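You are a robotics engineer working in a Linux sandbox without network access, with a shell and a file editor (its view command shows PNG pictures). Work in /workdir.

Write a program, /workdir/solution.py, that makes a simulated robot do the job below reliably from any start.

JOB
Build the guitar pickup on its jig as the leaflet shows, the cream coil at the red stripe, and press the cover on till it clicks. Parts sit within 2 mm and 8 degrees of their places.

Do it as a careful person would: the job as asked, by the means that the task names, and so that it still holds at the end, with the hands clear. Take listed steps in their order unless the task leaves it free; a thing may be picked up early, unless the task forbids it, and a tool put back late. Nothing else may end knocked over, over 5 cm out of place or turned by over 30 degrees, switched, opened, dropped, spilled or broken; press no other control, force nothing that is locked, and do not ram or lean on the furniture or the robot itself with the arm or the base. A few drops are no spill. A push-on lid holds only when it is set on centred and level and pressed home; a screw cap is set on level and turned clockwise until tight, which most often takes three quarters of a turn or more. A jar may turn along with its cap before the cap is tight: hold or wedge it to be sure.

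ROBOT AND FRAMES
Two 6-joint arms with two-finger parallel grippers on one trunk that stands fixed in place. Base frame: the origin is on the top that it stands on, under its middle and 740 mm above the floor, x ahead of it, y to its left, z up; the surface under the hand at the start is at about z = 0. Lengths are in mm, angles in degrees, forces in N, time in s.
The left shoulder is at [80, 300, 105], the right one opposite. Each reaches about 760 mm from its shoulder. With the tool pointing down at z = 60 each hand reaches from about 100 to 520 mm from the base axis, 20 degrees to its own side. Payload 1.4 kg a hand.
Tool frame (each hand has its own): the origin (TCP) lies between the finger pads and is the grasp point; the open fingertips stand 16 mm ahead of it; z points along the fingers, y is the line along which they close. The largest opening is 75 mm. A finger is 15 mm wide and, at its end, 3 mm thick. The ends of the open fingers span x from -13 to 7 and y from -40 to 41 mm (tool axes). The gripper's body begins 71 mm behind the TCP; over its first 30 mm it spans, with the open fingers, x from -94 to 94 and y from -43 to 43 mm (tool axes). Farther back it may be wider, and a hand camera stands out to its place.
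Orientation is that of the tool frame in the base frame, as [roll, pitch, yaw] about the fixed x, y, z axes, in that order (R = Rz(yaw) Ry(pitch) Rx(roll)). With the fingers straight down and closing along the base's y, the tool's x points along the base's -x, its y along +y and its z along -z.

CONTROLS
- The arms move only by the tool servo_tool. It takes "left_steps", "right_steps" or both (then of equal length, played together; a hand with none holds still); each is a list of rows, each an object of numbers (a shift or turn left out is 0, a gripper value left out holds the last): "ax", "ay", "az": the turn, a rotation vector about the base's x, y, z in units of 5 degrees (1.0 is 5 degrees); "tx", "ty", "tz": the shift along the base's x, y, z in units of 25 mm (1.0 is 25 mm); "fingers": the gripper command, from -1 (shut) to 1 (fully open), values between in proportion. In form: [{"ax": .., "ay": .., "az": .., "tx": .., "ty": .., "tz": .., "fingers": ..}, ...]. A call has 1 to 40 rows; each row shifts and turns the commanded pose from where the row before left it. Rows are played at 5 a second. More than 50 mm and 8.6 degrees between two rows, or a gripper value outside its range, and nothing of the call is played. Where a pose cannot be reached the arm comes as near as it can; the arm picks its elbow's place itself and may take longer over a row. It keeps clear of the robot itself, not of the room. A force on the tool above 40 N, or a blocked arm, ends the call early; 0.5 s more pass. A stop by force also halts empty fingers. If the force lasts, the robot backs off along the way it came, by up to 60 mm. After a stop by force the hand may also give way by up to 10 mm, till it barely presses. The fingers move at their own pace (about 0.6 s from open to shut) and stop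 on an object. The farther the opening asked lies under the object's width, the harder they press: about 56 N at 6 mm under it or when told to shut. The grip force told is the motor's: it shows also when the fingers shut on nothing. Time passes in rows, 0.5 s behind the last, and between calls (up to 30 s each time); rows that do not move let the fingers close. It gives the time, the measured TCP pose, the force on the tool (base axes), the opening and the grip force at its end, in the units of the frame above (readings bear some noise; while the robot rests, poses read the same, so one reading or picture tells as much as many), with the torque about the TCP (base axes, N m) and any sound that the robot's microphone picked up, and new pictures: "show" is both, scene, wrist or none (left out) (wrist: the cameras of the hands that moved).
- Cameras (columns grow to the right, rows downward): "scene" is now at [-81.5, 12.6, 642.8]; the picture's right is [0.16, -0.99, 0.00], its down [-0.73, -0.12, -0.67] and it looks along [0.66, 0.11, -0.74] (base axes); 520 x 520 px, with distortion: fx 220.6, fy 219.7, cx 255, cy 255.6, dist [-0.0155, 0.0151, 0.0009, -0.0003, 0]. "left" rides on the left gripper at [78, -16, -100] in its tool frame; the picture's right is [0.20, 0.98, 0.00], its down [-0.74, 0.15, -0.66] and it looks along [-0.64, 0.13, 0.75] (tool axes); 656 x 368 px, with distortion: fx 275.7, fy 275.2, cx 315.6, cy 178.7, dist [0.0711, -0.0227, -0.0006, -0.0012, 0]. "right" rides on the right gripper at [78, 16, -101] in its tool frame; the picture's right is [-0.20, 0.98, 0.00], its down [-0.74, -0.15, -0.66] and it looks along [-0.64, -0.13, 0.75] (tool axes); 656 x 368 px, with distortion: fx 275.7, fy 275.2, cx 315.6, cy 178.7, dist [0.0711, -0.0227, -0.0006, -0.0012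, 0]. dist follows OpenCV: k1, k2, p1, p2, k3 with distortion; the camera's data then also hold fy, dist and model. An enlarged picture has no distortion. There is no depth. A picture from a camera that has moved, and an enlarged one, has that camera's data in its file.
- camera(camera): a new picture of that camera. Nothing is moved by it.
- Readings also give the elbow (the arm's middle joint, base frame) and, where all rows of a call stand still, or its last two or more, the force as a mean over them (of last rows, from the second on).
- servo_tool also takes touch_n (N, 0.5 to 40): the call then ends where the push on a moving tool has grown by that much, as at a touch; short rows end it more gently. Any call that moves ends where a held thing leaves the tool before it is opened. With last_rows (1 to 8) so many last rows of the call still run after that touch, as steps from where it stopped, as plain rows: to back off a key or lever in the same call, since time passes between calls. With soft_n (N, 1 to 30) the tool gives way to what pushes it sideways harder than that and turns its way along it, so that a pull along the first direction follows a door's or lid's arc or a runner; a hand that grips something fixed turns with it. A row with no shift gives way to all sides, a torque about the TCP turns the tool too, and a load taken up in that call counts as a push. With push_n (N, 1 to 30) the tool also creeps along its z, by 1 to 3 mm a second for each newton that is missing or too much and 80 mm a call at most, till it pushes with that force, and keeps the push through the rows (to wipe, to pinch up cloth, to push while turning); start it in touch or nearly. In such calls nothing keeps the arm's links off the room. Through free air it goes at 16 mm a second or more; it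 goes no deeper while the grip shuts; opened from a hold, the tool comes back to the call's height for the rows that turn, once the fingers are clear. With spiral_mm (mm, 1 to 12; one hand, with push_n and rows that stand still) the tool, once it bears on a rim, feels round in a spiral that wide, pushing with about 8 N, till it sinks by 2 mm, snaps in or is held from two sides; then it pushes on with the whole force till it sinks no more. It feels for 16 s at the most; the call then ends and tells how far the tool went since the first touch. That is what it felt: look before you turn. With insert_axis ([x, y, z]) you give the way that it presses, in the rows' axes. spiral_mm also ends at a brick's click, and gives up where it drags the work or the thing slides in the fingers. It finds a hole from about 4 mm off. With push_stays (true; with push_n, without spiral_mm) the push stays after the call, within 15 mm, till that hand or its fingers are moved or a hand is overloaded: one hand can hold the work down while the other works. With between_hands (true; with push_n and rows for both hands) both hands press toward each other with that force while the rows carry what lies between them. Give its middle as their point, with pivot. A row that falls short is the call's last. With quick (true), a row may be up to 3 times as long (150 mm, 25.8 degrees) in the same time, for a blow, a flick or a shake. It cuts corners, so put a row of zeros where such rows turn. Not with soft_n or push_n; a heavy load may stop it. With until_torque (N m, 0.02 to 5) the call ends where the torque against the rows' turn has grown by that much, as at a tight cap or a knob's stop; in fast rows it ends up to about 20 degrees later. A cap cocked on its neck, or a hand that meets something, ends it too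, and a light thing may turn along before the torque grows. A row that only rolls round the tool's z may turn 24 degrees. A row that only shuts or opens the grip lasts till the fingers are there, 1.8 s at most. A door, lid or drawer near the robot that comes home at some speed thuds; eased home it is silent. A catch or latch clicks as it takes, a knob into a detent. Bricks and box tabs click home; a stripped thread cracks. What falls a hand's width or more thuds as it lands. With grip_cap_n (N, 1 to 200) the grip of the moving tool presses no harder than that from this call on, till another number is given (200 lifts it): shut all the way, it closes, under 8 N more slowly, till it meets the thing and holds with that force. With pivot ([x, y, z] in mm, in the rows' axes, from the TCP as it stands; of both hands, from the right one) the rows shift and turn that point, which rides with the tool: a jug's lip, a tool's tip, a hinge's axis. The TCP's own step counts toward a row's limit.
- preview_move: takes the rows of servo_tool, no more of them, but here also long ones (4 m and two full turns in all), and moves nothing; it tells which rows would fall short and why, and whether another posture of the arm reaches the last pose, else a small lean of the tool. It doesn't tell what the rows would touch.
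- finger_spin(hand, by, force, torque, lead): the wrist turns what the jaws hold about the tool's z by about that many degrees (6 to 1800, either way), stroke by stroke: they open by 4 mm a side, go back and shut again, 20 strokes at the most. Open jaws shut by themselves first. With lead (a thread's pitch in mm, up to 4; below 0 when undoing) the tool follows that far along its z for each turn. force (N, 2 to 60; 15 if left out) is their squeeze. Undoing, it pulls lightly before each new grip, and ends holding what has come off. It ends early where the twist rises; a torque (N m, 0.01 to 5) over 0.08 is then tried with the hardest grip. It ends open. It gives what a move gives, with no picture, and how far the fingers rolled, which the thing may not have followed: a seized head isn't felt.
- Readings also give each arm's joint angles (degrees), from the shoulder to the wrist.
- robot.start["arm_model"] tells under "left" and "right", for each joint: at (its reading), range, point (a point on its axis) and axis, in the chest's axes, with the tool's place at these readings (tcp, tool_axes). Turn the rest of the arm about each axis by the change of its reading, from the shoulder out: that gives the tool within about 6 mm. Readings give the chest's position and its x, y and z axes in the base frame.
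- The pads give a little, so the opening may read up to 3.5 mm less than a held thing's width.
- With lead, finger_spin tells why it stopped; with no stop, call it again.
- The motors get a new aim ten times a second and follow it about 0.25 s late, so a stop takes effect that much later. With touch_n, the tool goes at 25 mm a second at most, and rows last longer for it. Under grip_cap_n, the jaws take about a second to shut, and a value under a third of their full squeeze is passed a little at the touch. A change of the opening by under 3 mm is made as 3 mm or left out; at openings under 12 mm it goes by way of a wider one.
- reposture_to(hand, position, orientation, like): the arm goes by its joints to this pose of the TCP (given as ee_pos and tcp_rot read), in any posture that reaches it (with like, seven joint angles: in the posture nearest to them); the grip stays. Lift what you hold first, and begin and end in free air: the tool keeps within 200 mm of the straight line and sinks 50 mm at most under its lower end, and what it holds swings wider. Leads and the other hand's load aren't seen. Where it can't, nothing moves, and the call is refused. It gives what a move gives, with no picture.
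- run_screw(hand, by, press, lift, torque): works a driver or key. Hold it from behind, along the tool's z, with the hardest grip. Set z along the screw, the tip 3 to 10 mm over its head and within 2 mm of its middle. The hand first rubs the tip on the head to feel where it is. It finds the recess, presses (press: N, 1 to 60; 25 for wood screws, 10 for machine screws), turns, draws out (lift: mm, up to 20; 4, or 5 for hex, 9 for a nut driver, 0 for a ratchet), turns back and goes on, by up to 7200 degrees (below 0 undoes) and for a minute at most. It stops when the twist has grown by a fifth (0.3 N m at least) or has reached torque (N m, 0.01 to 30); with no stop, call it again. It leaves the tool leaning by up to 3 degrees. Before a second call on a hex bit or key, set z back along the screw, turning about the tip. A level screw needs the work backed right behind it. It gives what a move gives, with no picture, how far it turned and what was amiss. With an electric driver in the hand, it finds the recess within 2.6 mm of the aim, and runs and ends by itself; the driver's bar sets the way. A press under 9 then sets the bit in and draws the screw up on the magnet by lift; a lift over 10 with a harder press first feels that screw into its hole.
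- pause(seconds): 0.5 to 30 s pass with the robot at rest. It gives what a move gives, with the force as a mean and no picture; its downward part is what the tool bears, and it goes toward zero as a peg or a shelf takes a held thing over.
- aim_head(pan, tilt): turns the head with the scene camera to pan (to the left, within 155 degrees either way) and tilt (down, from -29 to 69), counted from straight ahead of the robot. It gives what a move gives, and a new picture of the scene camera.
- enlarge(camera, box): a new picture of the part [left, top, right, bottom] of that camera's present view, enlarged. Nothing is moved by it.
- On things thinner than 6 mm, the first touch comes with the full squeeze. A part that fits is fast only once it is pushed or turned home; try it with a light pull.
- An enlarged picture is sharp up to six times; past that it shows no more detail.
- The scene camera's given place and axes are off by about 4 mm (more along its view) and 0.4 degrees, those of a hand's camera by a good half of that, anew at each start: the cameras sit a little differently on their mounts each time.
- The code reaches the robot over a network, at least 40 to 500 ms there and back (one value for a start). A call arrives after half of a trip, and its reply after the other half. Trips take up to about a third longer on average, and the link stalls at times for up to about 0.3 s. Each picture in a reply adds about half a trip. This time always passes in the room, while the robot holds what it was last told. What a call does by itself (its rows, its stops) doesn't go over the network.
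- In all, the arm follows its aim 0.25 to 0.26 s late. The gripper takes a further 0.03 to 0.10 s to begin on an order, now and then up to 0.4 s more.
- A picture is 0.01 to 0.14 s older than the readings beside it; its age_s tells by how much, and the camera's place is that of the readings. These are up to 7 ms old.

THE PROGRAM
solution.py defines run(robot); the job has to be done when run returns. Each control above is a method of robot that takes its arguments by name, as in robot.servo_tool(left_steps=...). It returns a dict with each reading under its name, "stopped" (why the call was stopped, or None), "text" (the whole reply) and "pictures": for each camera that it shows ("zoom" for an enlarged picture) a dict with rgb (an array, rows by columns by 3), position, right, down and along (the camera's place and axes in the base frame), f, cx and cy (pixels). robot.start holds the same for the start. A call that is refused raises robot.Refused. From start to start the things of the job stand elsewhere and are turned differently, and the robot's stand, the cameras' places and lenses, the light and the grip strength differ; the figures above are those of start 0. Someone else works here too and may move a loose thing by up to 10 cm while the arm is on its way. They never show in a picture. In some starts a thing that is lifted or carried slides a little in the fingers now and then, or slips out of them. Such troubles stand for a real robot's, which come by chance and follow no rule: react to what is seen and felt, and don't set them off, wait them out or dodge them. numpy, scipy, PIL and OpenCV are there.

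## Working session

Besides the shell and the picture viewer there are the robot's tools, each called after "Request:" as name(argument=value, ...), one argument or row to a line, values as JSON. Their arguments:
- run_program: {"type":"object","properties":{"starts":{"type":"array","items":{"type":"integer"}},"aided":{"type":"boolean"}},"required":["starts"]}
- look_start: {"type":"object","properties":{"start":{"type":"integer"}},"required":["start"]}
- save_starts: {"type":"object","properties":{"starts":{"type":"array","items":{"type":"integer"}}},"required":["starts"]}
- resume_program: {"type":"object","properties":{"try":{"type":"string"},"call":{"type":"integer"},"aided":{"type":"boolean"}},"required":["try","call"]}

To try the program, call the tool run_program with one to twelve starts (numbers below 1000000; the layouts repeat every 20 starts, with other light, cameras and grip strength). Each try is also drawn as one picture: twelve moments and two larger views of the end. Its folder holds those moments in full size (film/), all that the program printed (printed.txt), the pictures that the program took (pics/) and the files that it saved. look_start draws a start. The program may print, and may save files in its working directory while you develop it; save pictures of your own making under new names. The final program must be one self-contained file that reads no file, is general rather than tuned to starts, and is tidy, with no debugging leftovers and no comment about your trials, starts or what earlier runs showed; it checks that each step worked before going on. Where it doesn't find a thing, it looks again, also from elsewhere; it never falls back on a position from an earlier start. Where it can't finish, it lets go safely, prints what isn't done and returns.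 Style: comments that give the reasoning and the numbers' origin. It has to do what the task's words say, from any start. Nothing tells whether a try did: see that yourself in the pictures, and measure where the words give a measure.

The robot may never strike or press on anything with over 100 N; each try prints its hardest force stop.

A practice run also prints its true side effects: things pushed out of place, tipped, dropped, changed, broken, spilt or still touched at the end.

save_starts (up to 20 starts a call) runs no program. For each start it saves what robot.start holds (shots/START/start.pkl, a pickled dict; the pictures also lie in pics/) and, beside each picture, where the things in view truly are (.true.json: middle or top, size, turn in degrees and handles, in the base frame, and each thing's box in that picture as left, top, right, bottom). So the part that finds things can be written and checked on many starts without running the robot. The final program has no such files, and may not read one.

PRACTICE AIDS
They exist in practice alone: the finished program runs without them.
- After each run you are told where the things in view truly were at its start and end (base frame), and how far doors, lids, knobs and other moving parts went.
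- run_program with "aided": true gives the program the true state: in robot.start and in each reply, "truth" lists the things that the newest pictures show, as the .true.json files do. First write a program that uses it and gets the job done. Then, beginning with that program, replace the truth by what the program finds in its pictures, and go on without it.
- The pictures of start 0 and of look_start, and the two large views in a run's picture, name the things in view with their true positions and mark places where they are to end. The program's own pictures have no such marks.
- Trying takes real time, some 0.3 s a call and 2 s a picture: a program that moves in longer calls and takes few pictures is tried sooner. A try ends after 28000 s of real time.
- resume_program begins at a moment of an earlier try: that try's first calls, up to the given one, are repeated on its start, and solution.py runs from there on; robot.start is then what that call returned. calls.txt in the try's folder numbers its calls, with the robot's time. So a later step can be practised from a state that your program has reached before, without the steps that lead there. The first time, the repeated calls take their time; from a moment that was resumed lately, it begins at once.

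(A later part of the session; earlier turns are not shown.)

```bash
cd /workdir; cat dev/src/d_arm.py dev/src/e_things.py dev/src/f_plan.py
```

```text
# ---------------------------------------------------------------- an arm

JOINTS = [0, 1, 3, 4, 5, 6]   # the readings' third joint is a dummy
BASE, SHOULDER, ELBOW, PITCH, YAW, ROLL = range(6)
OPEN = 75.0
MAST = np.array([10, 0])      # where the scene camera's mast stands


class Trouble(Exception):
    """A step did not work; the table has to be looked over before the next try."""


def tool_down(yaw=0.0, lean=0.0):
    """Fingers down, closing along the base's y turned by yaw; a lean above 0 lowers the camera."""
    return turn([0, 0, 180 + yaw]) @ turn([180, 0, 0]) @ turn([0, -lean, 0])


def row_of(d):
    return dict(zip(("tx", "ty", "tz", "ax", "ay", "az"), d / np.repeat([25, 5], 3)))


class Arm(Body):
    """One arm, driven joint by joint. T is the tool's true pose, as well as it is known.

    The true joint angles differ from the read ones by bias, which the hand's camera keeps up to date."""

    def __init__(self, robot, hand):
        super().__init__(np.eye(4))
        self.robot, self.hand = robot, hand
        model, chest = robot.start["arm_model"][hand], np.array(robot.start["chest position"]).round()
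        self.axes = unit(np.array(model["axis"])[JOINTS])
        self.points = np.array(model["point"])[JOINTS] + chest
        self.zero, self.limits = np.array(model["at"])[JOINTS], np.array(model["range"])[JOINTS]
        self.home = pose(Rotation.from_matrix(np.array(model["tool_axes"]).T).as_matrix(), model["tcp"] + chest)
        self.bias, self.doubt = np.zeros(6), np.eye(6) * 1.5 ** 2
        # The friction bands in degrees: [for a push, for a pulse][going up in angle, going down][joint].
        self.band = np.tile([[[0.7, 1.4, 0.9, 0.7, 0.7, 0.7]], [[0.8, 1.8, 1.0, 0.8, 0.8, 0.75]]], (1, 2, 1))
        self.fingers = [Body(np.eye(4), shape, self) for shape in FINGERS]
        self.palm = Body(np.eye(4), PALM, self)
        self.held, self.taken, self.width, self.pictures, self.heard = None, None, 0.0, 0, []
        self.adrift = False
        self.q = np.array(robot.start[hand + "_joint angles"])[JOINTS]
        self.note(robot.start)
        self.aim = self.q.copy()
        self.lens = View(robot.start["pictures"][hand])
        self.told_mount = inv(self.chain(self.q)[0]) @ self.lens.told
        self.mount = self.told_mount

    def frames(self, q):
        """The tool's pose at these joint angles, and each joint's axis and a point on it."""
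        T, axes, points = np.eye(4), [], []
        for axis, point, by in zip(self.axes, self.points, q - self.zero):
            axes.append(T[:3, :3] @ axis)
            points.append(carry(T, point))
            R = turn(axis * by)
            T = T @ pose(R, point - R @ point)
        return T @ self.home, np.array(axes), np.array(points)

    def chain(self, q):
        """The tool's pose at these joint angles, and its nudge per degree of each joint."""
        T, axes, points = self.frames(q)
        return T, np.r_[np.radians(cross(axes, T[:3, 3] - points)).T, axes.T]

    def solve(self, T, q):
        """The joint angles near q that give pose T, or None."""
        for _ in range(25):
            now, J = self.chain(q)
            step = np.linalg.lstsq(J, offset(T, now), rcond=1e-5)[0]
            q = q + step * min(1.0, 25 / max(np.abs(step).max(), 1e-9))
            if np.abs(step).max() < 2e-3:
                return q if norm(offset(T, now)) < 0.1 else None
        return None

    def posture(self, T, margin=3.0):
        """True joint angles for pose T with the elbow up and that margin to all limits, or None."""
        out = T[:2, 3] - self.points[BASE, :2]
        q = np.array([np.degrees(np.arctan2(out[1], out[0])) * self.axes[BASE, 2], 20, 90, 60, 90, 0])
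        now, J = self.chain(q)
        q[5] = np.clip(offset(T, now)[3:] @ J[3:, 5], -150, 150)
        q = self.solve(T, q)
        if q is None or np.minimum(q - self.bias - self.limits[:, 0], self.limits[:, 1] - q + self.bias).min() < margin:
            return None
        return q

    def room(self, q):
        """How far the hand is from where the robot would stop it, to keep clear of its upper arm, its column
        and the camera's mast. The distances were fitted to what preview_move allows; they hold for the read angles."""
        T, _, points = self.frames(q - self.bias)
        upper, column = points[[SHOULDER, ELBOW]], points[BASE] * [1, 1, 0] + np.outer((0, 70), EZ)
        body, nose, camera, tcp = carry(T, [(-44, 0, -50), (-44, 0, 0), (78, self.mount[1, 3], -160), (0, 0, 0)])
        return min(beside(body, *upper) - 115, beside(nose, *upper) - 92, beside(camera, *upper) - 77,
                   beside(body, *column) - 146, beside(tcp, *column) - 96, norm(body[:2] - MAST) - 146)

    def note(self, reply):
        """Takes a reply's readings. The pose is read finer than the joint angles, so they come from it."""
        h, before = self.hand, self.q
        R = Rotation.from_euler("xyz", reply[h + "_tcp_rot"], degrees=True).as_matrix()
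        self.q = np.array(reply[h + "_joint angles"])[JOINTS]
        self.read(pose(R, reply[h + "_ee_pos"]))
        self.opening = reply[h + "_grip_width"]
        self.heard += [line for line in reply["text"].splitlines() if line.startswith("heard")]
        if 'heard' in reply['text']: log('HEARD', self.heard[-1:])  #D
        for side, finger in zip(SIGNS, self.fingers):
            finger.link = at(y=side * max(self.opening, 0) / 2)
        # The bias drifts with the posture; the readings are good to 0.06 degrees; the base's gears have play.
        gone = np.abs(self.q - before)
        self.doubt += np.eye(6) * (min(0.012 * gone.max(), 0.6) ** 2 + 0.05 ** 2)
        self.doubt[BASE, BASE] += (0.3 * (gone[BASE] > 0.15) + min(0.012 * gone[BASE], 0.6)) ** 2
        return reply

    def read(self, T):
        q = self.solve(T, self.q)
        self.q = self.q if q is None else q
        self.T, self.J = self.chain(self.q + self.bias)

    def play(self, aims, opening=None, **options):
        """One row for each of these joint aims, or more where a row would be too long."""
        rows, ends, todo = [], [self.aim], list(aims)[::-1]
        while todo:
            d = offset(self.chain(todo[-1])[0], self.chain(ends[-1])[0])
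            if norm(d[:3]) > 49 or norm(d[3:]) > 8.5:
                todo.append((todo[-1] + ends[-1]) / 2)
            else:
                ends.append(np.array(todo.pop()))
                rows.append(row_of(d))
        if opening is not None:
            rows[0]["fingers"] = 2 * opening / OPEN - 1
        for k in range(0, len(rows), 40):
            reply = self.note(self.robot.servo_tool(**{self.hand + "_steps": rows[k:k + 40]}, **options))
            self.aim = ends[min(k + 40, len(rows))]
            # Friction leaves a joint 3 degrees off at the most; more means that the robot has held it back.
            astray = np.abs(self.q - self.aim).max() > 5 and "push_n" not in options
            if reply["stopped"] or astray:
                log('STOPPED', reply['stopped'], self.opening, reply[self.hand + '_force'], self.q - self.aim, reply['text'][:300] if astray else '')  #D
                self.resync()
                raise Trouble(reply["stopped"] or "the arm has not followed")
        if self.held and not self.holds():
            raise Trouble("the part has slipped out")
        return reply

    def holds(self):
        return self.opening > self.width / 2

    def steps(self, a, b, shift=35.0, spin=7.5):
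        """Joint aims from a to b, about that many mm and degrees apart at the most."""
        d = self.chain((a + b) / 2)[1] @ (b - a)
        n = int(max(1, np.ceil(max(norm(d[:3]) / shift, norm(d[3:]) / spin, np.abs(b - a).max() / 11))))
        return [a + (b - a) * k / n for k in range(1, n + 1)]

    def resync(self):
        """A stopped call leaves the motors' aim unknown; an absolute move to the present pose sets it."""
        T = self.chain(self.q)[0]
        self.aim = self.q.copy()
        try:
            self.note(self.robot.reposture_to(
                hand=self.hand, position=T[:3, 3].tolist(), like=np.insert(self.q, 2, 0).tolist(),
                orientation=Rotation.from_matrix(T[:3, :3]).as_euler("xyz", degrees=True).tolist()))
        except self.robot.Refused as why:
            log('RESYNC REFUSED', why)  #D
            self.adrift = True
        else:
            self.adrift = False

    def lead(self, way, brief=False):
        """How far the aim has to lead each joint, the way that it is to go, before friction lets go."""
        return np.sign(way) * self.band[np.broadcast_to(brief, 6).astype(int), (way < 0).astype(int), range(6)]

    def follow(self, path, opening=None):
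        """Goes through these true joint angles, with the aim leading by most of the friction."""
        aims, before = [], self.q
        for q in path:
            q = q - self.bias
            way = np.where(np.abs(q - before) > 0.3, q - before, 0)
            aims += [step + 0.8 * self.lead(way) for step in self.steps(before, q)]
            before = q
        return self.play(aims + [aims[-1], before], opening)

    def nudge(self, dq, pace=0.8, learn=True, together=False):
        """Moves the joints by dq, pace degrees a row. A joint follows a brief pulse by half of what exceeds
        its friction band and a longer push by all of it; the bands are learned from what nudges achieve."""
        q, brief = self.q, np.abs(dq) < 0.55
        if together:
            brief[:] = brief.all()
        # A joint that is to stay keeps its aim, or it would creep on under its load.
        start, lead = np.where(dq, q, self.aim), self.lead(dq, brief)
        end = start + dq + (dq != 0) * (self.band[0, 0] - self.band[0, 1]) / 2
        n = 0 if brief.all() else int(np.ceil(np.abs(dq).max() / pace))
        aims = [start + ~brief * (lead + dq * min(1, k / n)) for k in range(1, n + 2) if n]
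        if dq[brief].any():
            aims.append(np.where(brief, start + lead + 2 * dq, end))
        reply = self.play(aims + [end])
        short = (dq - (self.q - q)) * np.sign(dq) * np.where(brief, 2, 1)
        for j in np.flatnonzero(dq) if learn else ():
            k = int(brief[j]), int(dq[j] < 0), j
            self.band[k] = np.clip(self.band[k] + np.clip(0.5 * short[j], -0.3, 0.3), 0.2, 3.0 if j == SHOULDER else 2.0)
        log('   nudge', dq, 'got', self.q - q);note_band(self, q, dq, brief, lead, learn)  #D
        return reply

    def grip(self, opening, **options):
        return self.play([self.aim] * 3, opening, **options)

    def trust(self, cov):
        """Takes over the pose T that a picture has corrected, with its covariance."""
        q = self.solve(self.T, self.q + self.bias)
        if q is not None:
            back = np.linalg.inv(self.J)
            self.bias, self.doubt = q - self.q, 2 * back @ cov @ back.T
        self.T, self.J = self.chain(self.q + self.bias)

    def rise(self, q, link=np.eye(4)):
        """Joint steps that lift a point of the hand by 1 mm. The shoulder does it alone where its arc is
        steep, for the other joints then stay stuck and the path is known; else the wrist helps. Close to
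        the base the shoulder has no lever, and the hand backs off along its own axis."""
        T, J = self.chain(q)
        J = np.r_[J[:3] + np.radians(cross(J[3:].T, T[:3, :3] @ link[:3, 3])).T, J[3:]]
        out = (T[:3, 3] - self.points[BASE]) * [1, 1, 0]
        radial, v = unit(out) @ J[:3], np.zeros(6)
        if norm(out) < 140:
            team = [SHOULDER, ELBOW, PITCH]
            v[team] = np.linalg.solve([radial[team], J[2, team], np.ones(3)], [unit(out) @ T[:3, 2] / T[2, 2], 1, 0])
        else:
            team, slope = [SHOULDER, PITCH], radial[SHOULDER] / J[2, SHOULDER]
            v[team] = np.linalg.solve([radial[team], J[2, team]], [slope if abs(slope) < 0.33 else 0, 1])
        return np.where(np.abs(v) < 1e-6, 0, v)

    def picture(self, points=None, least=110):
        """An enlarged picture round these points; all of the view without any."""
        self.lens.T = self.T @ self.mount
        view = View(self.robot.enlarge(camera=self.hand, box=self.lens.box(points, least))["pictures"]["zoom"])
        # Where the camera is told to sit on the hand is averaged, for each reading is noisy by 0.3 mm.
        self.pictures += 1
        told = inv(self.chain(self.q)[0]) @ view.told
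        self.told_mount = nudged(self.told_mount, offset(told, self.told_mount) / min(self.pictures + 1, 25))
        self.read(view.told @ inv(self.told_mount))
        view.carrier, view.link = self, self.mount
        return view

    def calibrate(self):
        """Finds how the camera sits on the hand (off by 2.5 mm, 0.25 degrees) from the open fingers."""
        view = self.picture(carry(self.T, np.r_[rect(30, 96, -12, x=-9), rect(14, 90, TIP + 4)]))
        fit = seek(view, view, spread(2.5, 0.25), self.fingers, ())
        self.mount = view.link
        log('mount', self.hand, offset(self.mount, self.told_mount), [round(fit.share[f], 2) for f in self.fingers])  #D
        return min(fit.share[finger] for finger in self.fingers) > 0.4
# ---------------------------------------------------------------- kinds of things

HALF_TURNS = [at(), at(yaw=180)]
FLIP = pose(turn([180, 0, 0]))
ANY_SIDE_UP = HALF_TURNS + [T @ FLIP for T in HALF_TURNS]
UPRIGHT, SIDEWAYS, OVERTURNED = [(0, 0, 0)], [(90, 0, 0), (-90, 0, 0)], [(180, 0, 0)]
PROPPED = [(17, 0, 0), (-17, 0, 0), (0, 17, 0), (0, -17, 0)]   # with one side or end on a board's edge


def rests(*groups, step=6, span=180):
    """For each group, the orientations of a thing that is tipped by one of its turns and then faces any way."""
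    return [[turn(yaw * EZ) @ turn(face) for face in faces for yaw in range(0, span, step)] for faces in groups]


class Kind:
    """What is the same for all things of a kind.

    rests are the orientations that it is looked for in, and alike the turns that leave it looking the
    same. box is the part that the fingers may take (sizes, and the height of its top), grips are the
    axes that they may close along with a cost for each, and depths how far down they go, the best first."""

    def __init__(self, shape, rests, alike=(np.eye(4),), box=None, grips=(), depths=(), colours=(None,)):
        self.shape, self.rests, self.alike, self.grips, self.depths = shape, rests, alike, grips, depths
        self.colours = colours
        if box:
            self.half = np.array(box[:3]) / 2
            self.middle = (box[3] - self.half[2]) * EZ


def bar(length, width, height, depths, colour):
    return Kind(Shape(1.0).block(length, width, -height / 2, height / 2), rests(UPRIGHT, SIDEWAYS[:1], PROPPED[2:]),
                ANY_SIDE_UP, (length, width, height, height / 2), ((1, 0), (0, 3), (2, 0.5)), depths, [colour])


JIG, COIL_BOARD, POLE_BOARD = (Kind(shape, rests(UPRIGHT, span=360))
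                               for shape in (jig_shape(), coil_board_shape(), pole_board_shape()))
BASEPLATE = Kind(baseplate_shape(), rests(UPRIGHT, PROPPED, OVERTURNED), HALF_TURNS,
                 (68, 36, 6.8, 1.9), ((1, 0), (0, 4)), (9, 6.5, 4.5))
MAGNET = bar(58, 12.3, 5.85, (4.0, 3.0), "grey")
SPACER = bar(56, 4, 5.85, (3.2, 2.6), "wood")
BOBBIN = Kind(bobbin_shape(), rests(UPRIGHT, PROPPED, SIDEWAYS[:1]), ANY_SIDE_UP,
              (66.7, 17.3, 11.04, 5.52), ((0, 0), (1, 0.5), (2, 0.5)), (10.3, 8, 5), ("cream", "black"))
COVER = Kind(cover_shape(), rests(UPRIGHT, PROPPED, SIDEWAYS + OVERTURNED), HALF_TURNS,
             (71, 39, 19.54, 9.77), ((1, 0), (2, 0.5), (0, 6)), (10, 6.5, 4))
POLE = Kind(pole_shape(), [[np.eye(3)]] + rests(SIDEWAYS[:1], step=12) + rests([(27, 0, 0)], step=30, span=360),
            [at(yaw=yaw) @ T for yaw in range(0, 360, 15) for T in (at(), FLIP)],
            (4.76, 4.76, 18, 9), ((1, 0), (2, 2)), (6, 8, 4.2), ("silver", "gold"))


class Thing(Body):
    """A thing on the table. cov is how well its pose is known, sure how certainly it is there at all, and
    checked whether a hand's camera has seen it. A steady one serves as a landmark."""

    def __init__(self, kind, T, steady=False):
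        super().__init__(T, kind.shape)
        self.kind, self.steady, self.colour, self.sure, self.checked = kind, steady, None, 1.0, False
        self.cov, self.share = spread(2.5, 0.7, 3, 0.4), 0.0


class Seat:
    """Where a part belongs: at link on its parent.

    The part waits hover mm over its seat, clear of its neighbours, till its way down is true within
    play mm at the height aim, where it first has to fit. Below the height caught it is sure to have
    entered. drops are the heights over the seat at which it may be let go, each with a cost."""

    def __init__(self, name, kind, colour, parent, link, hover=0, aim=0, play=0, caught=0, drops=((0, 0),)):
        self.name, self.kind, self.colour, self.parent, self.link = name, kind, colour, parent, link
        self.hover, self.aim, self.play, self.caught, self.drops = hover, aim, play, caught, drops
        self.part, self.tries, self.searches = None, 0, 0

    @property
    def T(self):
        return self.parent.part.T @ self.link

    def supports(self):
        """The parts under this seat."""
        return [seat.part for seat in (self.parent, self.parent.parent) if seat and not seat.part.steady]

    def goals(self):
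        return [(raised(self.T, drop), cost) for drop, cost in self.drops]

    def error(self, part):
        """How far the part is from sitting here: (mm, degrees)."""
        poses = [part.T @ T for T in part.kind.alike]
        tilt = min(angle(T[:3, 2], self.T[:3, 2]) if part.kind is POLE else norm(offset(T, self.T)[3:]) for T in poses)
        return norm(part.p - self.T[:3, 3]), tilt

    def takes(self, part):
        """Only a close look tells the colour of a doubtful sighting."""
        return part.kind is self.kind and (part.colour == self.colour or part.sure < LIKELY and not part.checked)

    def holds(self, part):
        """The task allows 2 mm and 8 degrees; the rest is left for the error of the measurement."""
        return np.all(np.less(self.error(part), (1.4, 5)))


def seats_on(jig):
    """The seats in the leaflet's order. Each play is about half of what the lead-ins catch."""
    root = Seat("jig", JIG, None, None, at())
    root.part = jig
    # The plate rests on the jig's block; its legs meet the block 9.6 mm above that, its ears the pins at 5.7.
    plate = Seat("baseplate", BASEPLATE, None, root, at(z=33.2), 13, 5.5, 0.65, 3.5)
    # The bars pass the brass pins (10.75 mm high) and are caught by studs (2.1 mm high).
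    seats = [plate, Seat("magnet", MAGNET, "grey", plate, at(z=2.93), 13, 1.5, 0.6, 1.4)]
    # Only the studs' side of a spacer's slot (12.25 to 16.85) has a lead-in, so the aim leans that way.
    seats += [Seat("spacer", SPACER, "wood", plate, at(y=14.45 * k, z=2.93), 13, 1.7, 0.4, 1.0) for k in SIGNS]
    # The pins' points stand 4.9 mm over the bars that the coils lie on. The way down bends toward the
    # robot, so the near coil goes first.
    coils = {colour: Seat(colour + " coil", BOBBIN, colour, plate, at(y=y, z=11.4), 14, 4, 0.5, 3.0)
             for colour, y in (("cream", -9), ("black", 9))}
    seats += coils.values()
    # A pole stands on the plate, 16.9 mm under the mouth of its hole; once it is in, it slides down.
    for metal, coil in (("silver", "cream"), ("gold", "black")):
        seats += [Seat(metal + " pole", POLE, metal, coils[coil], at(x=x, z=-2.4), 21, 16.0, 0.38, 15.9,
                       ((12, 0), (13.7, 1.5))) for x in HOLES]
    # The cover's rim comes to lie on the coils; its foot passes them from 18.7 mm up, the plate's rim from 3.7.
    return seats + [Seat("cover", COVER, None, plate, at(z=8.8), 23, 17, 0.45, 5.0)]
# ---------------------------------------------------------------- choosing a grip

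def finger_points(side):
    """Points round one finger, closer together toward its tip."""
    out = []
    for back in (0, 2, 4.5, 7, 10, 14, 19, 27, 36, 60, 87):
        width, thick = 11 + 0.92 * min(back, 36.5), np.interp(back, (0, 27.3, 36.5, 87), (3.2, 8.15, 11.7, 28))
        for x in FINGER_EDGE - np.linspace(0, width, int(width / (2.2 + back / 12)) + 2):
            out += [(x, side * y, TIP - back) for y in (0.4, thick)]
    return np.array(out)


FINGER_POINTS = [finger_points(side) for side in SIGNS]
# The gripper's body as the manual gives it, the wrist behind it, and the camera's box on either side.
BULK = np.array([(x, y, -71.0) for x in np.linspace(-94, 8, 9) for y in np.linspace(-48, 48, 9)]
                + [(x, y, z) for x in (-94, -44, 8) for y in (-48, 0, 48) for z in (-101, -160, -240)]
                + [(x, y, z) for x in (62, 78, 94) for y in np.linspace(-30, 30, 6) for z in (-85, -115)])
TIPS = at(z=TIP)


def hand_points(opening):
    """Points on the hand, and how much room each needs beyond the fingertips' own: errors of 1.5 degrees
    grow with the distance from the tips, and the bulk's points lie far apart."""
    X = np.concatenate([P + side * opening / 2 * EY for side, P in zip(SIGNS, FINGER_POINTS)] + [BULK])
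    need = 0.026 * norm(X * [1, 0, 1] - TIP * EZ)
    need[-len(BULK):] += 4
    return X, need


def clearance(X, bodies):
    """Distance of points from the table and the bodies."""
    return np.min([X[:, 2]] + [body.gap(X) for body in bodies], axis=0)


def pose_cost(arm, T, opening, bodies, lenience=0.0):
    """What it costs to come down to this pose of the tool, or None where that can't be done."""
    X, need = hand_points(opening)
    need -= lenience
    if (clearance(carry(T, X), bodies) - need).min() < 0:
        return None
    q = arm.posture(T)
    if q is None or q[ELBOW] < 14 or (own := arm.room(q)) < -5 * lenience:
        return None
    # The way in is checked from 1.5 mm up, so that the surface under the tips doesn't count as tight.
    v = arm.rise(q, TIPS)
    room = min((clearance(carry(arm.chain(q + h * v)[0], X), bodies) - need).min() for h in (1.5, 8, 18))
    if room < 0.5:
        return None
    to_limits = np.minimum(q - arm.limits[:, 0], arm.limits[:, 1] - q)
    # A stretched arm has the most friction, and the wrist has to follow the shoulder near the base.
    return (2 * max(0, 1.9 - room) + 0.4 * max(0, 15 - own) + 0.25 * np.maximum(0, 12 - to_limits).sum()
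            + 0.05 * max(0, 50 - q[ELBOW]) + 0.004 * abs(q[ROLL]))


class Grip:
    """A way to take a part: the tool's pose on it (link), its width there, and the opening on the way."""

    def __init__(self, link, width, opening, depth, cost):
        self.link, self.width, self.opening, self.cost = link, width, opening, cost
        self.slack = float(np.clip(depth / 4, 0.8, 1.5))   # by how much the depth may be missed
        self.arm, self.lenience = None, 0.0

    def settled(self, part, link):
        """The part's pose in the tool, once the closing pads have centred it and turned it to lie flat."""
        R, middle = link[:3, :3], carry(link, part.kind.middle)
        if part.kind is POLE:
            R = turn(np.degrees(cross(R[:, 2], unit(R[:, 2] * [1, 0, 1])))) @ R
        elif self.width < 60:   # a coil's round ends leave it as it is
            R = turn(np.degrees(cross(R @ self.link[:3, 1], EY))) @ R
        return pose(R, middle * [1, 0, 1] - R @ part.kind.middle)


LEANS = (0, 8, -8, 16, -16, 24, -24, 30, -30, 35, -35, 40)


def grips_of(part):
    """The ways to take the part as it lies, the handiest first."""
    kind, out = part.kind, []
    R = part.T[:3, :3]
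    frames = [R]
    if kind in (MAGNET, SPACER) and not lies_flat(R) and abs(R[2, 0]) < 0.1:
        frames.insert(0, levelled(R))   # the closing pads right a bar that has rolled
    if kind is POLE:
        across = unit(cross(R[:, 2], EZ)) if abs(R[2, 2]) < 0.999 else EY
        R = np.c_[cross(across, R[:, 2]), across, R[:, 2]]
        frames = [R @ turn(yaw * EZ) for yaw in range(0, 180, 15)] if abs(R[2, 2]) > 0.7 else [R]
    middle = carry(part.T, kind.middle)
    for R, (axis, axis_cost), side in itertools.product(frames, kind.grips, SIGNS):
        top = int(np.abs(R[2]).argmax())
        if axis == top or abs(R[2, axis]) > 0.55:
            continue
        up, y = R[:, top] * np.sign(R[2, top]), side * R[:, axis]
        x = cross(y, -up)
        width, height, length = 2 * kind.half[[axis, top, 3 - axis - top]]
        depths = [d for d in kind.depths if d < height + 5 * (kind is BASEPLATE)]
        # Along a part that is short the tips may stand off its middle a little, along a long one more.
        shifts = (0, 3, -3) if length < 17.5 else (0, 3, -3, 6, -6) if length < 30 else (0, 10, -10)
        best = -2 if length < 5 else 0   # a standing pole shows best from near the fingers' straight edge
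        for lean, (k, depth), shift, spare in itertools.product(LEANS, enumerate(depths), shifts, (3.5, 2)):
            tool = np.c_[x, y, -up] @ turn([0, -lean, 0])
            # With a lean, one corner of the tip is the lowest: that goes to the depth, nearer the middle.
            corner = FINGER_EDGE * np.clip(lean / 16, -1, 1)
            low = middle + up * (height / 2 - depth) + x * (shift + 0.5 * corner + best * (not shift))
            p = low - tool @ [corner, 0, TIP] + up * (FINGER_EDGE - abs(corner)) * abs(np.sin(np.radians(lean)))
            cost = axis_cost + abs(lean) / 16 + 0.7 * k + abs(shift) / 3 + (3.5 - spare) / 2
            out.append(Grip(inv(part.T) @ pose(tool, p), width, min(OPEN, width + 2 * spare), depth, cost))
    return sorted(out, key=lambda grip: grip.cost)


def best_place(arm, kind, link, width, goals, bodies, lenience=0.0):
    """(cost, goal, the goal's like pose) of the best way to set down a part that the tool holds at link."""
    best = None
    for goal, extra in goals:
        if best and best[0] <= extra + 0.3:
            break
        for alike in kind.alike:
            T = goal @ alike @ link
            cost = pose_cost(arm, T, width + 3, bodies, lenience) if T[2, 2] < -0.45 else None
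            if cost is not None:
                cost += extra + angle(T[:3, 2], -EZ) / 30
                if best is None or cost < best[0]:
                    best = cost, goal, alike
    return best


def plan(arms, part, goals, bodies, failed, lenience=0.0):
    """The best grip with which some arm takes the part and sets it down at one of the goals, or None.

    goals are (pose, cost), the cheapest first. Grips like the failed poses of the tool cost more."""
    best, least, good = None, np.inf, 0
    others = [body for body in bodies if body is not part]
    arms = [arm for arm in arms if norm((part.p - arm.points[BASE])[:2]) < 620]
    for grip in grips_of(part):
        if grip.cost > least or good >= 10:
            break
        if not any((goal @ alike @ grip.link)[2, 2] < -0.45 for goal, _ in goals for alike in part.kind.alike[:4]):
            continue
        T = part.T @ grip.link
        repeats = sum(norm(d[:3]) < 8 and norm(d[3:]) < 20 for d in (offset(T, other) for other in failed))
        for arm in arms:
            cost = pose_cost(arm, T, grip.opening, others + [part], lenience)
            if cost is None or (cost := cost + grip.cost + 2 * repeats ** 2) >= least:
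                continue
            place = best_place(arm, part.kind, grip.link, grip.width, goals, others, lenience)
            if place:
                good += not repeats
                if cost + place[0] < least:
                    best, least, grip.arm, grip.lenience = grip, cost + place[0], arm, lenience
    return best
```

```bash
cd /workdir; cat dev/src/g_find.py dev/src/h_table.py
```

```text
# ---------------------------------------------------------------- finding things

NEAR_CORNER, FAR_CORNER = np.array([60, -560]), np.array([540, 560])   # the table before both hands


def tiles_of(view):
    """Overlapping boxes, a sixth of the view wide, that cover the table."""
    X = np.array([(x, y, 0) for x, y in itertools.product(*np.linspace(NEAR_CORNER, FAR_CORNER, 40).T)])
    uv, w = view.pixel(X).clip(0, view.size), int(view.size[0] / 6) + 1

    def starts(values):
        return np.linspace(values.min(), values.max() - w, int(np.ceil((np.ptp(values) - 6) / (w - 6)))).astype(int).tolist()

    return [[left, top, left + w, top + w] for top in starts(uv[:, 1])
            for left in starts(uv[np.abs(uv[:, 1] - top - w / 2) < w / 2 + 1, 0])]


def overhead(views, scale=1.75):
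    """Pictures taken from one place, joined and redrawn as if the camera looked straight down on the
    table, at scale pixels to the millimetre: as many as the scene camera has when enlarged six times."""
    eye = views[0].p
    size = np.round((FAR_CORNER - NEAR_CORNER)[::-1] * scale).astype(int)
    f, c, R = scale * eye[2], (FAR_CORNER - eye[:2])[::-1] * scale, np.c_[-EY, -EX, -EZ]
    total = np.zeros((size[1], size[0], 4), np.float32)
    for view in views:
        H = matrix(view.f, view.c) @ view.T[:3, :3].T @ R @ np.linalg.inv(matrix(f, c))
        # Each picture fades out toward its border, so that seams make no edges.
        u, v = (np.minimum(np.arange(n), np.arange(n)[::-1]).clip(0, 25).astype(np.float32) for n in view.size)
        weighted = np.dstack([view.rgb, np.ones_like(view.rgb[..., 0])]) * np.outer(v, u)[..., None]
        total += cv2.warpPerspective(weighted, H, tuple(size), flags=cv2.INTER_CUBIC | cv2.WARP_INVERSE_MAP)
    top = View(dict(rgb=(total[..., :3] / np.maximum(total[..., 3:], 1)).round().clip(0, 255), f=f, cx=c[0], cy=c[1],
                    position=eye, right=R[:, 0], down=R[:, 1], along=R[:, 2]))
    top.foreign = grown(np.pad(total[2:-2, 2:-2, 3] < 1, 2, constant_values=True), 4)
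    return top


def matrix(f, c):
    return np.array([[f, 0, c[0]], [0, f, c[1]], [0, 0, 1]])


def grown(mask, by):
    return cv2.dilate(mask.astype(np.uint8), cv2.getStructuringElement(cv2.MORPH_ELLIPSE, (2 * int(by) + 1,) * 2))


def blobs(mask, least):
    """The pixels (column, row) of each connected part of the mask with more than least of them, largest first."""
    n, labels, stats, _ = cv2.connectedComponentsWithStats(mask.astype(np.uint8))
    area = stats[:, cv2.CC_STAT_AREA]
    return [np.argwhere(labels == k)[:, ::-1] for k in np.argsort(-area) if k and area[k] > least]


class Relief:
    """How high the table is covered, in cells of 1 mm."""

    def __init__(self, bodies=()):
        self.heights = np.zeros(FAR_CORNER - NEAR_CORNER, np.float32)
        tops = [carry(body.T, corners) for body in bodies for _, _, corners in body.shape.solids]
        for X in sorted(tops, key=lambda X: X[:, 2].max()):
            self.cover(X, X[:, 2].max())
        # What stands right at a wall is not to count as standing on it.
        self.heights = cv2.erode(self.heights, np.ones((3, 3)))
        for board in (body for body in bodies if body.shape is POLE_BOARD.shape):
            for x, y in RACK_HOLES:
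                self.cover(carry(board.T, circle(3.6, 0, x, y)), BOARD_TOP)

    def cover(self, X, height):
        outline = cv2.convexHull(np.round((X[:, :2] - NEAR_CORNER)[:, ::-1]).astype(np.int32))
        cv2.fillConvexPoly(self.heights, outline, float(height))

    def over(self, X):
        """The points' heights over what lies under them."""
        cell = np.round(X[..., :2] - NEAR_CORNER).astype(int).clip(0, np.array(self.heights.shape) - 1)
        return X[..., 2] - self.heights[cell[..., 0], cell[..., 1]]

    gap = over

    def landings(self, body, eye):
        """The poses along the line of sight at which the body rests on something, the highest first."""
        X = body.skin()
        way = (eye - body.p) / (eye - body.p)[2]
        lifts = np.arange(56, -0.1, -0.5) - X[:, 2].min()
        gaps = self.over(X + lifts[:, None, None] * way).min(1)
        runs = itertools.groupby(range(len(gaps)), lambda k: abs(gaps[k]) < 0.8)
        best = [min(run, key=lambda k: abs(gaps[k])) for close, run in runs if close]
        return [nudged(body.T, np.r_[(lifts[k] - gaps[k]) * way, 0, 0, 0]) for k in best]

    def bears(self, body):
        """Whether the body's middle lies over or between the places where it touches something; a tilted
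        body needs a prop as well."""
        X = body.skin()
        slack = 0.6 + 0.06 * body.shape.radius   # what an error of 3.5 degrees makes
        touching = np.min([self.over(X + d) for d in circle(2.5, 0, n=6)], axis=0) < slack
        if not touching.any() or not lies_flat(body.T) and np.ptp(X[touching, 2]) < slack + 1:
            return False
        hull = cv2.convexHull(X[touching, :2].astype(np.float32))
        return cv2.pointPolygonTest(hull, tuple(body.p[:2].tolist()), True) > -slack / 2


CHANCE = 0.3   # how well a model's edges are confirmed in clutter where the thing is not


def unexplained(view, shrink, known, blind=()):
    """The view's maps without the edges of the known things, and empty where no part can be."""
    maps = view.maps(shrink, blind)
    known = [body for body in known if view.shows(body)]
    masks = np.zeros((8,) + maps.shape[1:], np.uint8)
    for body in known:
        E = body.shape.edges[seen_rows(view, body, [(other, 0.2) for other in known], 3000)]
        ends = [view.pixel(carry(body.T, E[:, :3] + k * body.shape.step / 2 * E[:, 3:6])) for k in SIGNS]
        for _, _, corners in body.shape.solids:
            hull = cv2.convexHull(view.pixel(carry(body.T, corners)).astype(np.float32))[:, 0]
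            ends = np.r_[ends[0], hull], np.r_[ends[1], np.roll(hull, 1, 0)]
        way = way_of((ends[1] - ends[0])[:, ::-1] * [1, -1])
        lines = np.round((np.stack(ends, 1).clip(-9999, 9999) + 0.5) / shrink - 0.5).astype(np.int32)
        for k, mask in enumerate(masks):
            cv2.polylines(mask, lines[(way - k + 1) % 8 < 3], False, 1, int(np.clip(2 * view.scale(body.p) / shrink, 3, 7)))
    maps[:8] = np.where(masks, np.minimum(maps[:8], CHANCE), maps[:8])
    maps[:, cv2.resize(view.foreign, maps.shape[:0:-1], interpolation=cv2.INTER_NEAREST) > 0] = 0
    return maps


def sightings(view, maps, shrink, shape, turns, cells, reach):
    """Rough poses with one of these turns, the best first, at which the maps show the shape within reach
    mm of the cells."""
    out, body = [], Body(np.eye(4), shape)
    for centre in cells:
        r = reach * view.scale(centre)
        scores = []
        for R in turns:
            body.T = pose(R, centre)
            X, which, weight = template(view, [body], (), 70, -r)
            scores.append(shift_scores(maps, view.pixel(X), which, weight, r, shrink))
        scores = np.array(scores)
        for score, u, v in peaks(scores.max(0), 60, 0.2):
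            p = view.on_level(view.pixel(centre) + shrink * (np.array([u, v]) - scores.shape[1] // 2), centre[2])
            out.append((score, pose(turns[scores[:, v, u].argmax()], p)))
    kept = []
    for score, T in sorted(out, key=lambda sighting: -sighting[0]):
        # One thing makes many peaks: the best three stand for it.
        apart = norm(np.reshape([other[:3, 3] for other in kept], (-1, 3)) - T[:3, 3])
        if apart.min(initial=99) > 2.5 and (apart < 1.3 * shape.radius).sum() < 3:
            kept.append(T)
    return kept


def lies_flat(T):
    return np.abs(T[2, :3]).max() > np.cos(np.radians(3))


def levelled(R):
    """R, tipped till the axis that is nearest to upright is quite so."""
    up = R[:, np.abs(R[2]).argmax()]
    up = up * np.sign(up[2])
    return turn(unit(cross(up, EZ)) * angle(up, EZ)) @ R


def judge(view, maps, shrink, thing, relief, screens):
    """Fits a roughly placed thing, lets it come to rest, and notes how sure (0 to 1) the sighting is."""
    flat = lies_flat(thing.T)
    cov = spread(2, 0.2 if flat else 8, 4, 0.3)
    Fit({thing: cov}, [(view, thing, ())], (5, 4, 3, 2.5) if flat else (7, 6, 5, 4, 3, 2.5))
    whole, best = template(view, [thing], (), 200)[2].sum(), (0.0, thing.T)
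    for thing.T in relief.landings(thing, view.p):
        fit = Fit({thing: cov}, [(view, thing, screens)], (3, 2.5, 2))
        X, which, weight = template(view, [thing], screens, 200)
        # Any straight edge confirms one side of a thing, so the weaker side counts twice.
        left = (X - thing.p) @ cross(thing.T[:3, thing.kind.half.argmax()], thing.p - view.p) > 0
        sides = [shift_scores(maps, view.pixel(X[side]), which[side], weight[side], 0, shrink).item() for side in (left, ~left)]
        fresh = (sum(sides) + min(sides)) / 3
        # What is hidden tells little either way. Lying poles and tilted things are rarer, and have
        # more ways to fit by chance.
        sure = CHANCE + ((fit.share[thing] + 2 * fresh) / 3 - CHANCE) * (weight.sum() / (whole + 1e-6)) ** 0.5
        sure -= 0.2 * (not relief.bears(thing))
        sure -= 0.03 * (not flat) if thing.kind is not POLE else 0.09 if not flat else 0.05 * (abs(thing.T[2, 2]) < 0.5)
        log('     ', thing.p, thing.T[2, :3], '%.2f %.2f %.2f' % (fit.share[thing], fresh, weight.sum() / (whole + 1e-6)), relief.bears(thing), '%.2f' % sure) if os.environ.get('V') else 0  #D
        best = max(best, (sure, thing.T), key=lambda b: b[0])
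    thing.sure, thing.T = best
    thing.cov = spread(2.5, 0.7, 3, 0.4) if flat else spread(3, 5, 4, 2)
    thing.colour = colour_of(view, thing, screens)


def colour_of(view, thing, screens=()):
    """The colour of a coil, a pole or a bar, or "other" where it has none that its kind comes in."""
    def shown(X):
        X = carry(thing.T, X)
        clear = ~hidden(view, X, [screen for screen in screens if screen[0] is not thing])
        return view.colours(view.pixel(X[clear] if clear.any() else X))

    if thing.kind is BOBBIN:
        # A cream flange is about as bright as the brightest things in a picture, a black one a fifth of that.
        rgb = shown(stadium(60, 11.5, 5.6 * np.sign((view.p - thing.p) @ thing.T[:3, 2])))
        value = np.median(rgb.mean(1)) / np.percentile(view.image[::8, ::8].mean(2), 92)
        thing.value = value  #D
        return "cream" if value > 0.5 else "black"
    if thing.kind is POLE:
        # Gold has a yellowness over 1 but for its highlights; silver has 0.5 at most, where it mirrors wood.
        up = thing.T[2, 2]
        rgb = shown(circle(1.0, 9 * np.sign(up), n=8) if abs(up) > 0.7 else np.vstack([circle(1.4, z, n=6) for z in range(-7, 8)]))
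        value = np.percentile(tints(rgb)[1], 70)
        thing.value = value  #D
        return "gold" if value > 0.66 else "silver"
    if thing.kind in (MAGNET, SPACER):
        a, b = tints(np.median(shown(np.outer(np.linspace(-25, 25, 25), EX)), axis=0))
        return "grey" if max(abs(a), abs(b)) < 0.24 else "wood" if 0.1 < a < 0.48 and 0.24 < b < 0.72 else "other"
    return None


def filling(view, seat, screens):
    """The colour of the pole in the seat's hole, or None where it is hidden or shows the coil's dark copper."""
    X = carry(seat.T, np.r_[circle(0.6, 8.5, n=4), circle(1.4, 8.5, n=10)])
    X = X[view.sees(X) & ~hidden(view, X, screens)]
    if len(X) < 9:
        return None
    rgb = np.median(view.colours(view.pixel(X)), axis=0)
    a, b = tints(rgb)
    log('   filling %.2f %.2f %.2f' % (a, b, rgb.mean() / np.percentile(view.image[::8, ::8].mean(2), 92)))  #D
    return None if a > 0.6 or rgb.mean() < 20 else "gold" if b > 0.55 else "silver"


LIKELY, DOUBTFUL = 0.45, 0.35   # how sure a sighting is that counts as a thing, or is worth a closer look


def detect(view, kind, cells, reach, known, most, clutter, blind=(), expected=()):
    """Up to most things of that kind near the cells, the surest first. The expected poses are tried first."""
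    shrink = max(1, round(np.median([view.scale(c) for c in cells]) * (0.55 if kind is POLE else 1.1)))
    maps, relief = unexplained(view, shrink, known, blind), Relief(known)
    screens = [(body, 0.2) for body in list(known) + list(blind) if view.shows(body)]
    found = []

    def weigh(poses):
        for thing in (Thing(kind, T) for T in poses):
            judge(view, maps, shrink, thing, relief, screens)
            # A plug's pin looks like a pole, but has its plug at one end; the tray's and the leaflet's lines
            # look like a bar.
            ends = carry(thing.T, np.outer(np.linspace(-16, 16, 9), EZ)) * [1, 1, 0]
            false = kind is POLE and clutter.over(ends).min() < 0 or np.mean(clutter.over(thing.skin() * [1, 1, 0]) < -20) > 0.3
            if thing.sure > DOUBTFUL and thing.colour in kind.colours and not false:
                found.append(thing)

    weigh(expected)
    for turns in kind.rests if sum(thing.sure > 0.6 for thing in found) < most else ():
        weigh(sightings(view, maps, shrink, kind.shape, turns, cells, reach)[:3 * most + 3])
    out, taken = [], view.cover((), 2)
    for thing in sorted(found, key=lambda thing: -thing.sure):
        mask = view.cover([thing], 2)
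        if len(out) < most and (mask & taken).sum() < 0.2 * mask.sum():
            out.append(thing)
            taken |= grown(mask, 1)
    return out


def find_fixtures(top, before, seated):
    """The jig and the two boards, or None. They lie flat on the table, which also sets the camera's height
    and tilt. Where they were before is tried first."""
    maps, out, screens = top.maps(5), [], [(part, 0.2) for part in seated]
    cells = [np.array([300, y, 0.0]) for y in (-345, -115, 115, 345)]

    def fits(thing):
        return agreement(top, [thing], screens, seek(top, thing, spread(5, 0.01, 4, 0.01), [thing], screens)) > 0.5

    for k, kind in enumerate((JIG, POLE_BOARD, COIL_BOARD)):
        thing = Thing(kind, before[k].T if before else at(), steady=True)
        if not (before and fits(thing)):
            thing.T = (sightings(top, maps, 5, kind.shape, kind.rests[0], cells, 150) + [at()])[0]
            if not fits(thing):
                return None
        out.append(thing)
        maps[:, top.cover([thing], 5) > 0] = 0
    free = {thing: spread(3, 0.01, 2, 0.01) for thing in out} | {top: spread(0.01, 0.4, 0.01, 5)}
    fit = Fit(free, [(top, thing, screens) for thing in out], (4, 3, 2.5, 2, 2))
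    log('fixtures', shares(fit), offset(top.T, top.told))  #D
    return out


def find_leaflet(view):
    """The leaflet as a slab: the brightest large patch, whose lower edge stands on the table."""
    light = view.image.min(2)
    X = view.on_level(np.moveaxis(np.indices(light.shape)[::-1], 0, -1), 0)
    ahead = (X[..., 0] > 300) & (np.abs(X[..., 1]) < 0.5 * X[..., 0] + 250) & (X[..., 0] < 1400)
    for uv in blobs(ahead & (light > 0.8 * np.percentile(light[ahead], 93)), 2000)[:1]:
        hull = view.on_level(cv2.convexHull(uv.astype(np.int32))[:, 0], 0)
        a, b = (hull[(hull[:, 0] + k * hull[:, 1] / 2).argmin()] for k in SIGNS)
        # It is 420 by 297 mm and leans back by 25 degrees; a little less is on the safe side.
        foot, head = (rect(60, norm(b - a) + 8, z, x=27 + 0.42 * z) for z in (0, 280))
        return [Body(at(*(a + b) / 2, np.degrees(np.arctan2(*(b - a)[[1, 0]])) - 90), Shape(9).body(foot, head, weight=0))]
    return []


def find_clutter(top, fixtures, leaflets):
    """The leads (9 mm high) and the tray (26 mm): long patches of strong red, blue or yellow. The table
    behind the leaflet's foot counts like the tray."""
    a, b = tints(top.image)
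    relief, scale = Relief(), top.scale(np.zeros(3))
    mask = np.zeros(a.shape, np.float32)
    free = (top.foreign | grown(top.cover(fixtures), 3)) == 0
    # Gold and copper are yellow too, but no part is over 90 mm long.
    for colour, least in ((a - b > 0.7, 30), (b < -0.35, 30), ((b > 1.0) & (a < 0.5), 100)):
        colour &= free
        for uv in blobs(grown(colour, 4 * scale), 300 * scale ** 2):
            if max(cv2.minAreaRect(uv.astype(np.float32))[1]) > least * scale:
                uv = uv[colour[uv[:, 1], uv[:, 0]]]
                mask[uv[:, 1], uv[:, 0]] = 26 if len(uv) > 3000 * scale ** 2 else 9
    # The tray is filled in where other things lie in it.
    mask[cv2.morphologyEx((mask > 20).astype(np.uint8), cv2.MORPH_CLOSE, np.ones((61, 61))) > 0] = 26
    top.foreign |= grown(mask > 0, 2.5 * scale)
    cells = np.moveaxis(np.indices(relief.heights.shape), 0, -1) + NEAR_CORNER
    relief.heights = top.colours(top.pixel(np.dstack([cells, relief.heights])), cv2.dilate(mask, np.ones((9, 9))))[..., 0]
    for leaflet in leaflets:
        relief.cover(carry(leaflet.T, rect(300, 440, 0, x=143)), 26)
    return relief


def robot_bases():
    """Each arm's foot plate and column, with room for its upper arm."""
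    shape = Shape(9).block(80, 200, 0, 10, weight=0).body(circle(48, 0, n=10), circle(48, 135, n=10), weight=0)
    return [Body(at(60, 300 * side), shape) for side in SIGNS]


def upper_arms():
    return [Body(at(65, 318 * side), Shape(9).body(circle(40, 90, n=10), circle(40, 400, n=10), weight=0)) for side in SIGNS]


def cells_round(p, rings):
    """The middles of 100 mm squares on the table, in so many rings round that place."""
    steps = 100 * np.arange(-rings, rings + 1)
    cells = [np.array([p[0] + x, p[1] + y, 15]) for x in steps for y in steps]
    return [c for c in sorted(cells, key=lambda c: norm(c - p)) if np.all((c[:2] > NEAR_CORNER + 30) & (c[:2] < FAR_CORNER - 30))]
# ---------------------------------------------------------------- what is known of the table

# The coil board's blocks hold the baseplate, the magnet and the spacers at these places on it.
HOLDERS = {BASEPLATE: [at(-40, 45, 28.8)], MAGNET: [at(45, 45, 23)], SPACER: [at(45, -5, 23), at(45, -50, 23)]}


class Table:
    """The fixtures, the seats, the loose parts, and the walls and the clutter that are not to be touched.
    empty has the sightings that a closer look has not confirmed."""

    def __init__(self):
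        self.fixtures, self.seats, self.loose, self.walls, self.empty = [], [], [], [], []
        self.clutter = Relief()

    def seated(self):
        return [seat.part for seat in self.seats if seat.part]

    def things(self):
        return self.fixtures + self.seated() + [part for part in self.loose if part.sure > LIKELY]

    def resting(self, but=()):
        return [thing for thing in self.things() if thing.carrier is None and thing not in but]

    def bodies(self):
        """All that stands in a hand's way."""
        return self.resting() + self.walls + [self.clutter]

    def neighbours(self, part):
        """The loose parts within 12 mm of this one, the nearest first."""
        gaps = {other: other.gap(part.skin()).min() for other in self.loose if other is not part and other.sure > LIKELY}
        return sorted((other for other in gaps if gaps[other] < 12), key=gaps.get)

    def strike(self, part):
        self.loose.remove(part)
        self.empty.append(part.p)

    def board_of(self, kind):
        return self.fixtures[1 if kind in (POLE, COVER) else 2]

    def map(self, wide, top, lacking=None):
        """Takes all anew from the scene camera's pictures. Parts are sought round their boards, and those of
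        the lacking kind all over the table. Tells whether the jig and the boards were found."""
        found = find_fixtures(top, self.fixtures, self.seated())
        if found is None:
            return False
        if not self.fixtures:
            self.fixtures, self.seats = found, seats_on(found[0])
        for old, new in zip(self.fixtures, found):
            if norm(new.corners() - old.corners()).max() > 2:
                shift = new.T @ inv(old.T)
                log('FIXTURE MOVED', offset(new.T, old.T))  #D
                for thing in [old] + self.seated() * (old.kind is JIG):
                    thing.T = shift @ thing.T
        leaflets = find_leaflet(wide)
        self.walls = leaflets + robot_bases()
        top.foreign |= grown(top.cover(self.walls + upper_arms()), 3)
        self.clutter = find_clutter(top, self.fixtures, leaflets)
        before, self.loose = self.loose, []
        for kind in (BASEPLATE, MAGNET, SPACER, BOBBIN, COVER, POLE):
            most = sum(seat.kind is kind and not seat.part for seat in self.seats)
            board = self.board_of(kind)
            expected = [board.T @ T for T in HOLDERS.get(kind, ())] or [part.T for part in before if part.kind is kind]
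            cells = cells_round(board.p, 3 if kind is lacking else 1)
            if most:
                extra = 2 * (kind is POLE) + 2 * (kind is lacking)
                parts = detect(top, kind, cells, 55, self.resting(), most + extra, self.clutter, (), expected)
                for part in parts[:most] if kind is not POLE else ():
                    part.sure = max(part.sure, LIKELY + 0.01)   # a big part is in the way even if poorly seen
                self.loose += [part for part in parts if all(norm(part.p - p) > 4 for p in self.empty)]
        log('MAP', ' '.join('%s%s%.2f' % (nm(p)[:2], (p.colour or ' ')[0], p.sure) for p in self.loose))  #D
        snap(top, self.things()[3:], ())  #D
        return True

    def candidates(self, seat):
        """The loose parts that may be for this seat: the likely ones or else the doubtful, the surest first.
        Far from both its board and the jig, a sighting counts less."""
        def merit(part):
            away = min(norm(part.p - fixture.p) for fixture in (self.fixtures[0], self.board_of(part.kind)))
            return part.sure + part.checked + (part.colour == seat.colour) - max(0, away - 150) / 200

        parts = sorted((part for part in self.loose if part.sure > DOUBTFUL and seat.takes(part)), key=merit)[::-1]
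        return [part for part in parts if part.sure > LIKELY] or parts

    def open_seats(self, name):
        return [seat for seat in self.seats if seat.name == name and not seat.part]

    def intruders(self):
        """The loose parts that lie on the pickup or against it, the highest first."""
        back = inv(self.fixtures[0].T)
        parts = [part for part in self.loose if part.sure > LIKELY and
                 np.all(np.abs(carry(back, part.skin()) - 50 * EZ) < (45, 24, 27), axis=1).any()]
        return sorted(parts, key=lambda part: -part.p[2])

    def accept(self, part, seat):
        """Counts the part as seated if it sits in this seat or in one like it; tells whether it does."""
        for like in self.open_seats(seat.name):
            if like.takes(part) and like.holds(part):
                self.loose.remove(part)
                part.cov, like.part = spread(0.4, 0.2, 0.5, 0.1), part
                if part.kind is POLE:
                    part.T = like.T
                return True
        return False

    def revise(self, view, kind, place, reach, blind):
        """Searches a hand's picture for things of that kind round the place. Each one found takes over from
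        the nearest one known; gives those that were found."""
        old = [part for part in self.loose if part.kind is kind and norm((part.p - place)[:2]) < reach + kind.shape.radius]
        seen = []
        for new in detect(view, kind, [place], reach, self.resting(old), 4 if kind is POLE else max(1, len(old)),
                          self.clutter, blind, [part.T for part in old]):
            if new.sure > LIKELY:
                near = [part for part in old if part not in seen and norm((part.p - new.p)[:2]) < 6 + kind.shape.radius]
                part = min(near, key=lambda part: norm(part.p - new.p)) if near else new
                # Of the poses that look the same, the one nearest to the old keeps a chosen grip valid.
                part.T = min((new.T @ T for T in kind.alike), key=lambda T: norm(offset(T, part.T)[3:]))
                part.sure, part.cov, part.checked = new.sure, new.cov, True
                if kind is not BOBBIN:   # from above, a coil on its side hardly shows its flanges
                    part.colour = new.colour
                self.loose += [part] * (part is new)
                seen.append(part)
        return seen

    def spare_places(self, part):
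        """Poses, with costs, on free and level ground near the jig in which the part lies more as its seat
        needs it. It may be let go tilted by 22 degrees, from where it drops flat."""
        heights = np.maximum(Relief(self.resting([part]) + self.walls).heights, self.clutter.heights)
        r, jig, spots = int(part.shape.radius + 20), self.fixtures[0], []
        grid = np.array(list(itertools.product(range(150, 400, 10), range(-330, 331, 10))))
        for p in grid[np.argsort(norm(grid - jig.p[:2] + [80, 0]))]:
            i, j = p - NEAR_CORNER
            ground = heights[i - r:i + r, j - r:j + r]
            if len(spots) < 3 and np.ptp(ground) < 0.5 and ground.max() < 14 and all(norm(p - s[:2]) > 60 for s in spots):
                spots.append(np.r_[p, ground.max()])
        present = levelled(part.T[:3, :3])
        faces = [(90, 0), (0, 2)] if part.kind is POLE else [(0, 0), (22, 2), (-22, 2), (90, 5), (-90, 5)]
        turns = [(turn([0, 0, yaw_of(jig.T) + yaw]) @ turn([tip, 0, 0]), cost + abs(yaw) / 90)
                 for tip, cost in faces for yaw in (0, 45, -45, 90)] + [(present, 7)]
        return sorted(((pose(R, spot + (0.3 - (part.shape.corners @ R[2]).min()) * EZ), cost + 0.5 * k)
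                       for k, spot in enumerate(spots) for R, cost in turns), key=lambda goal: goal[1])
```

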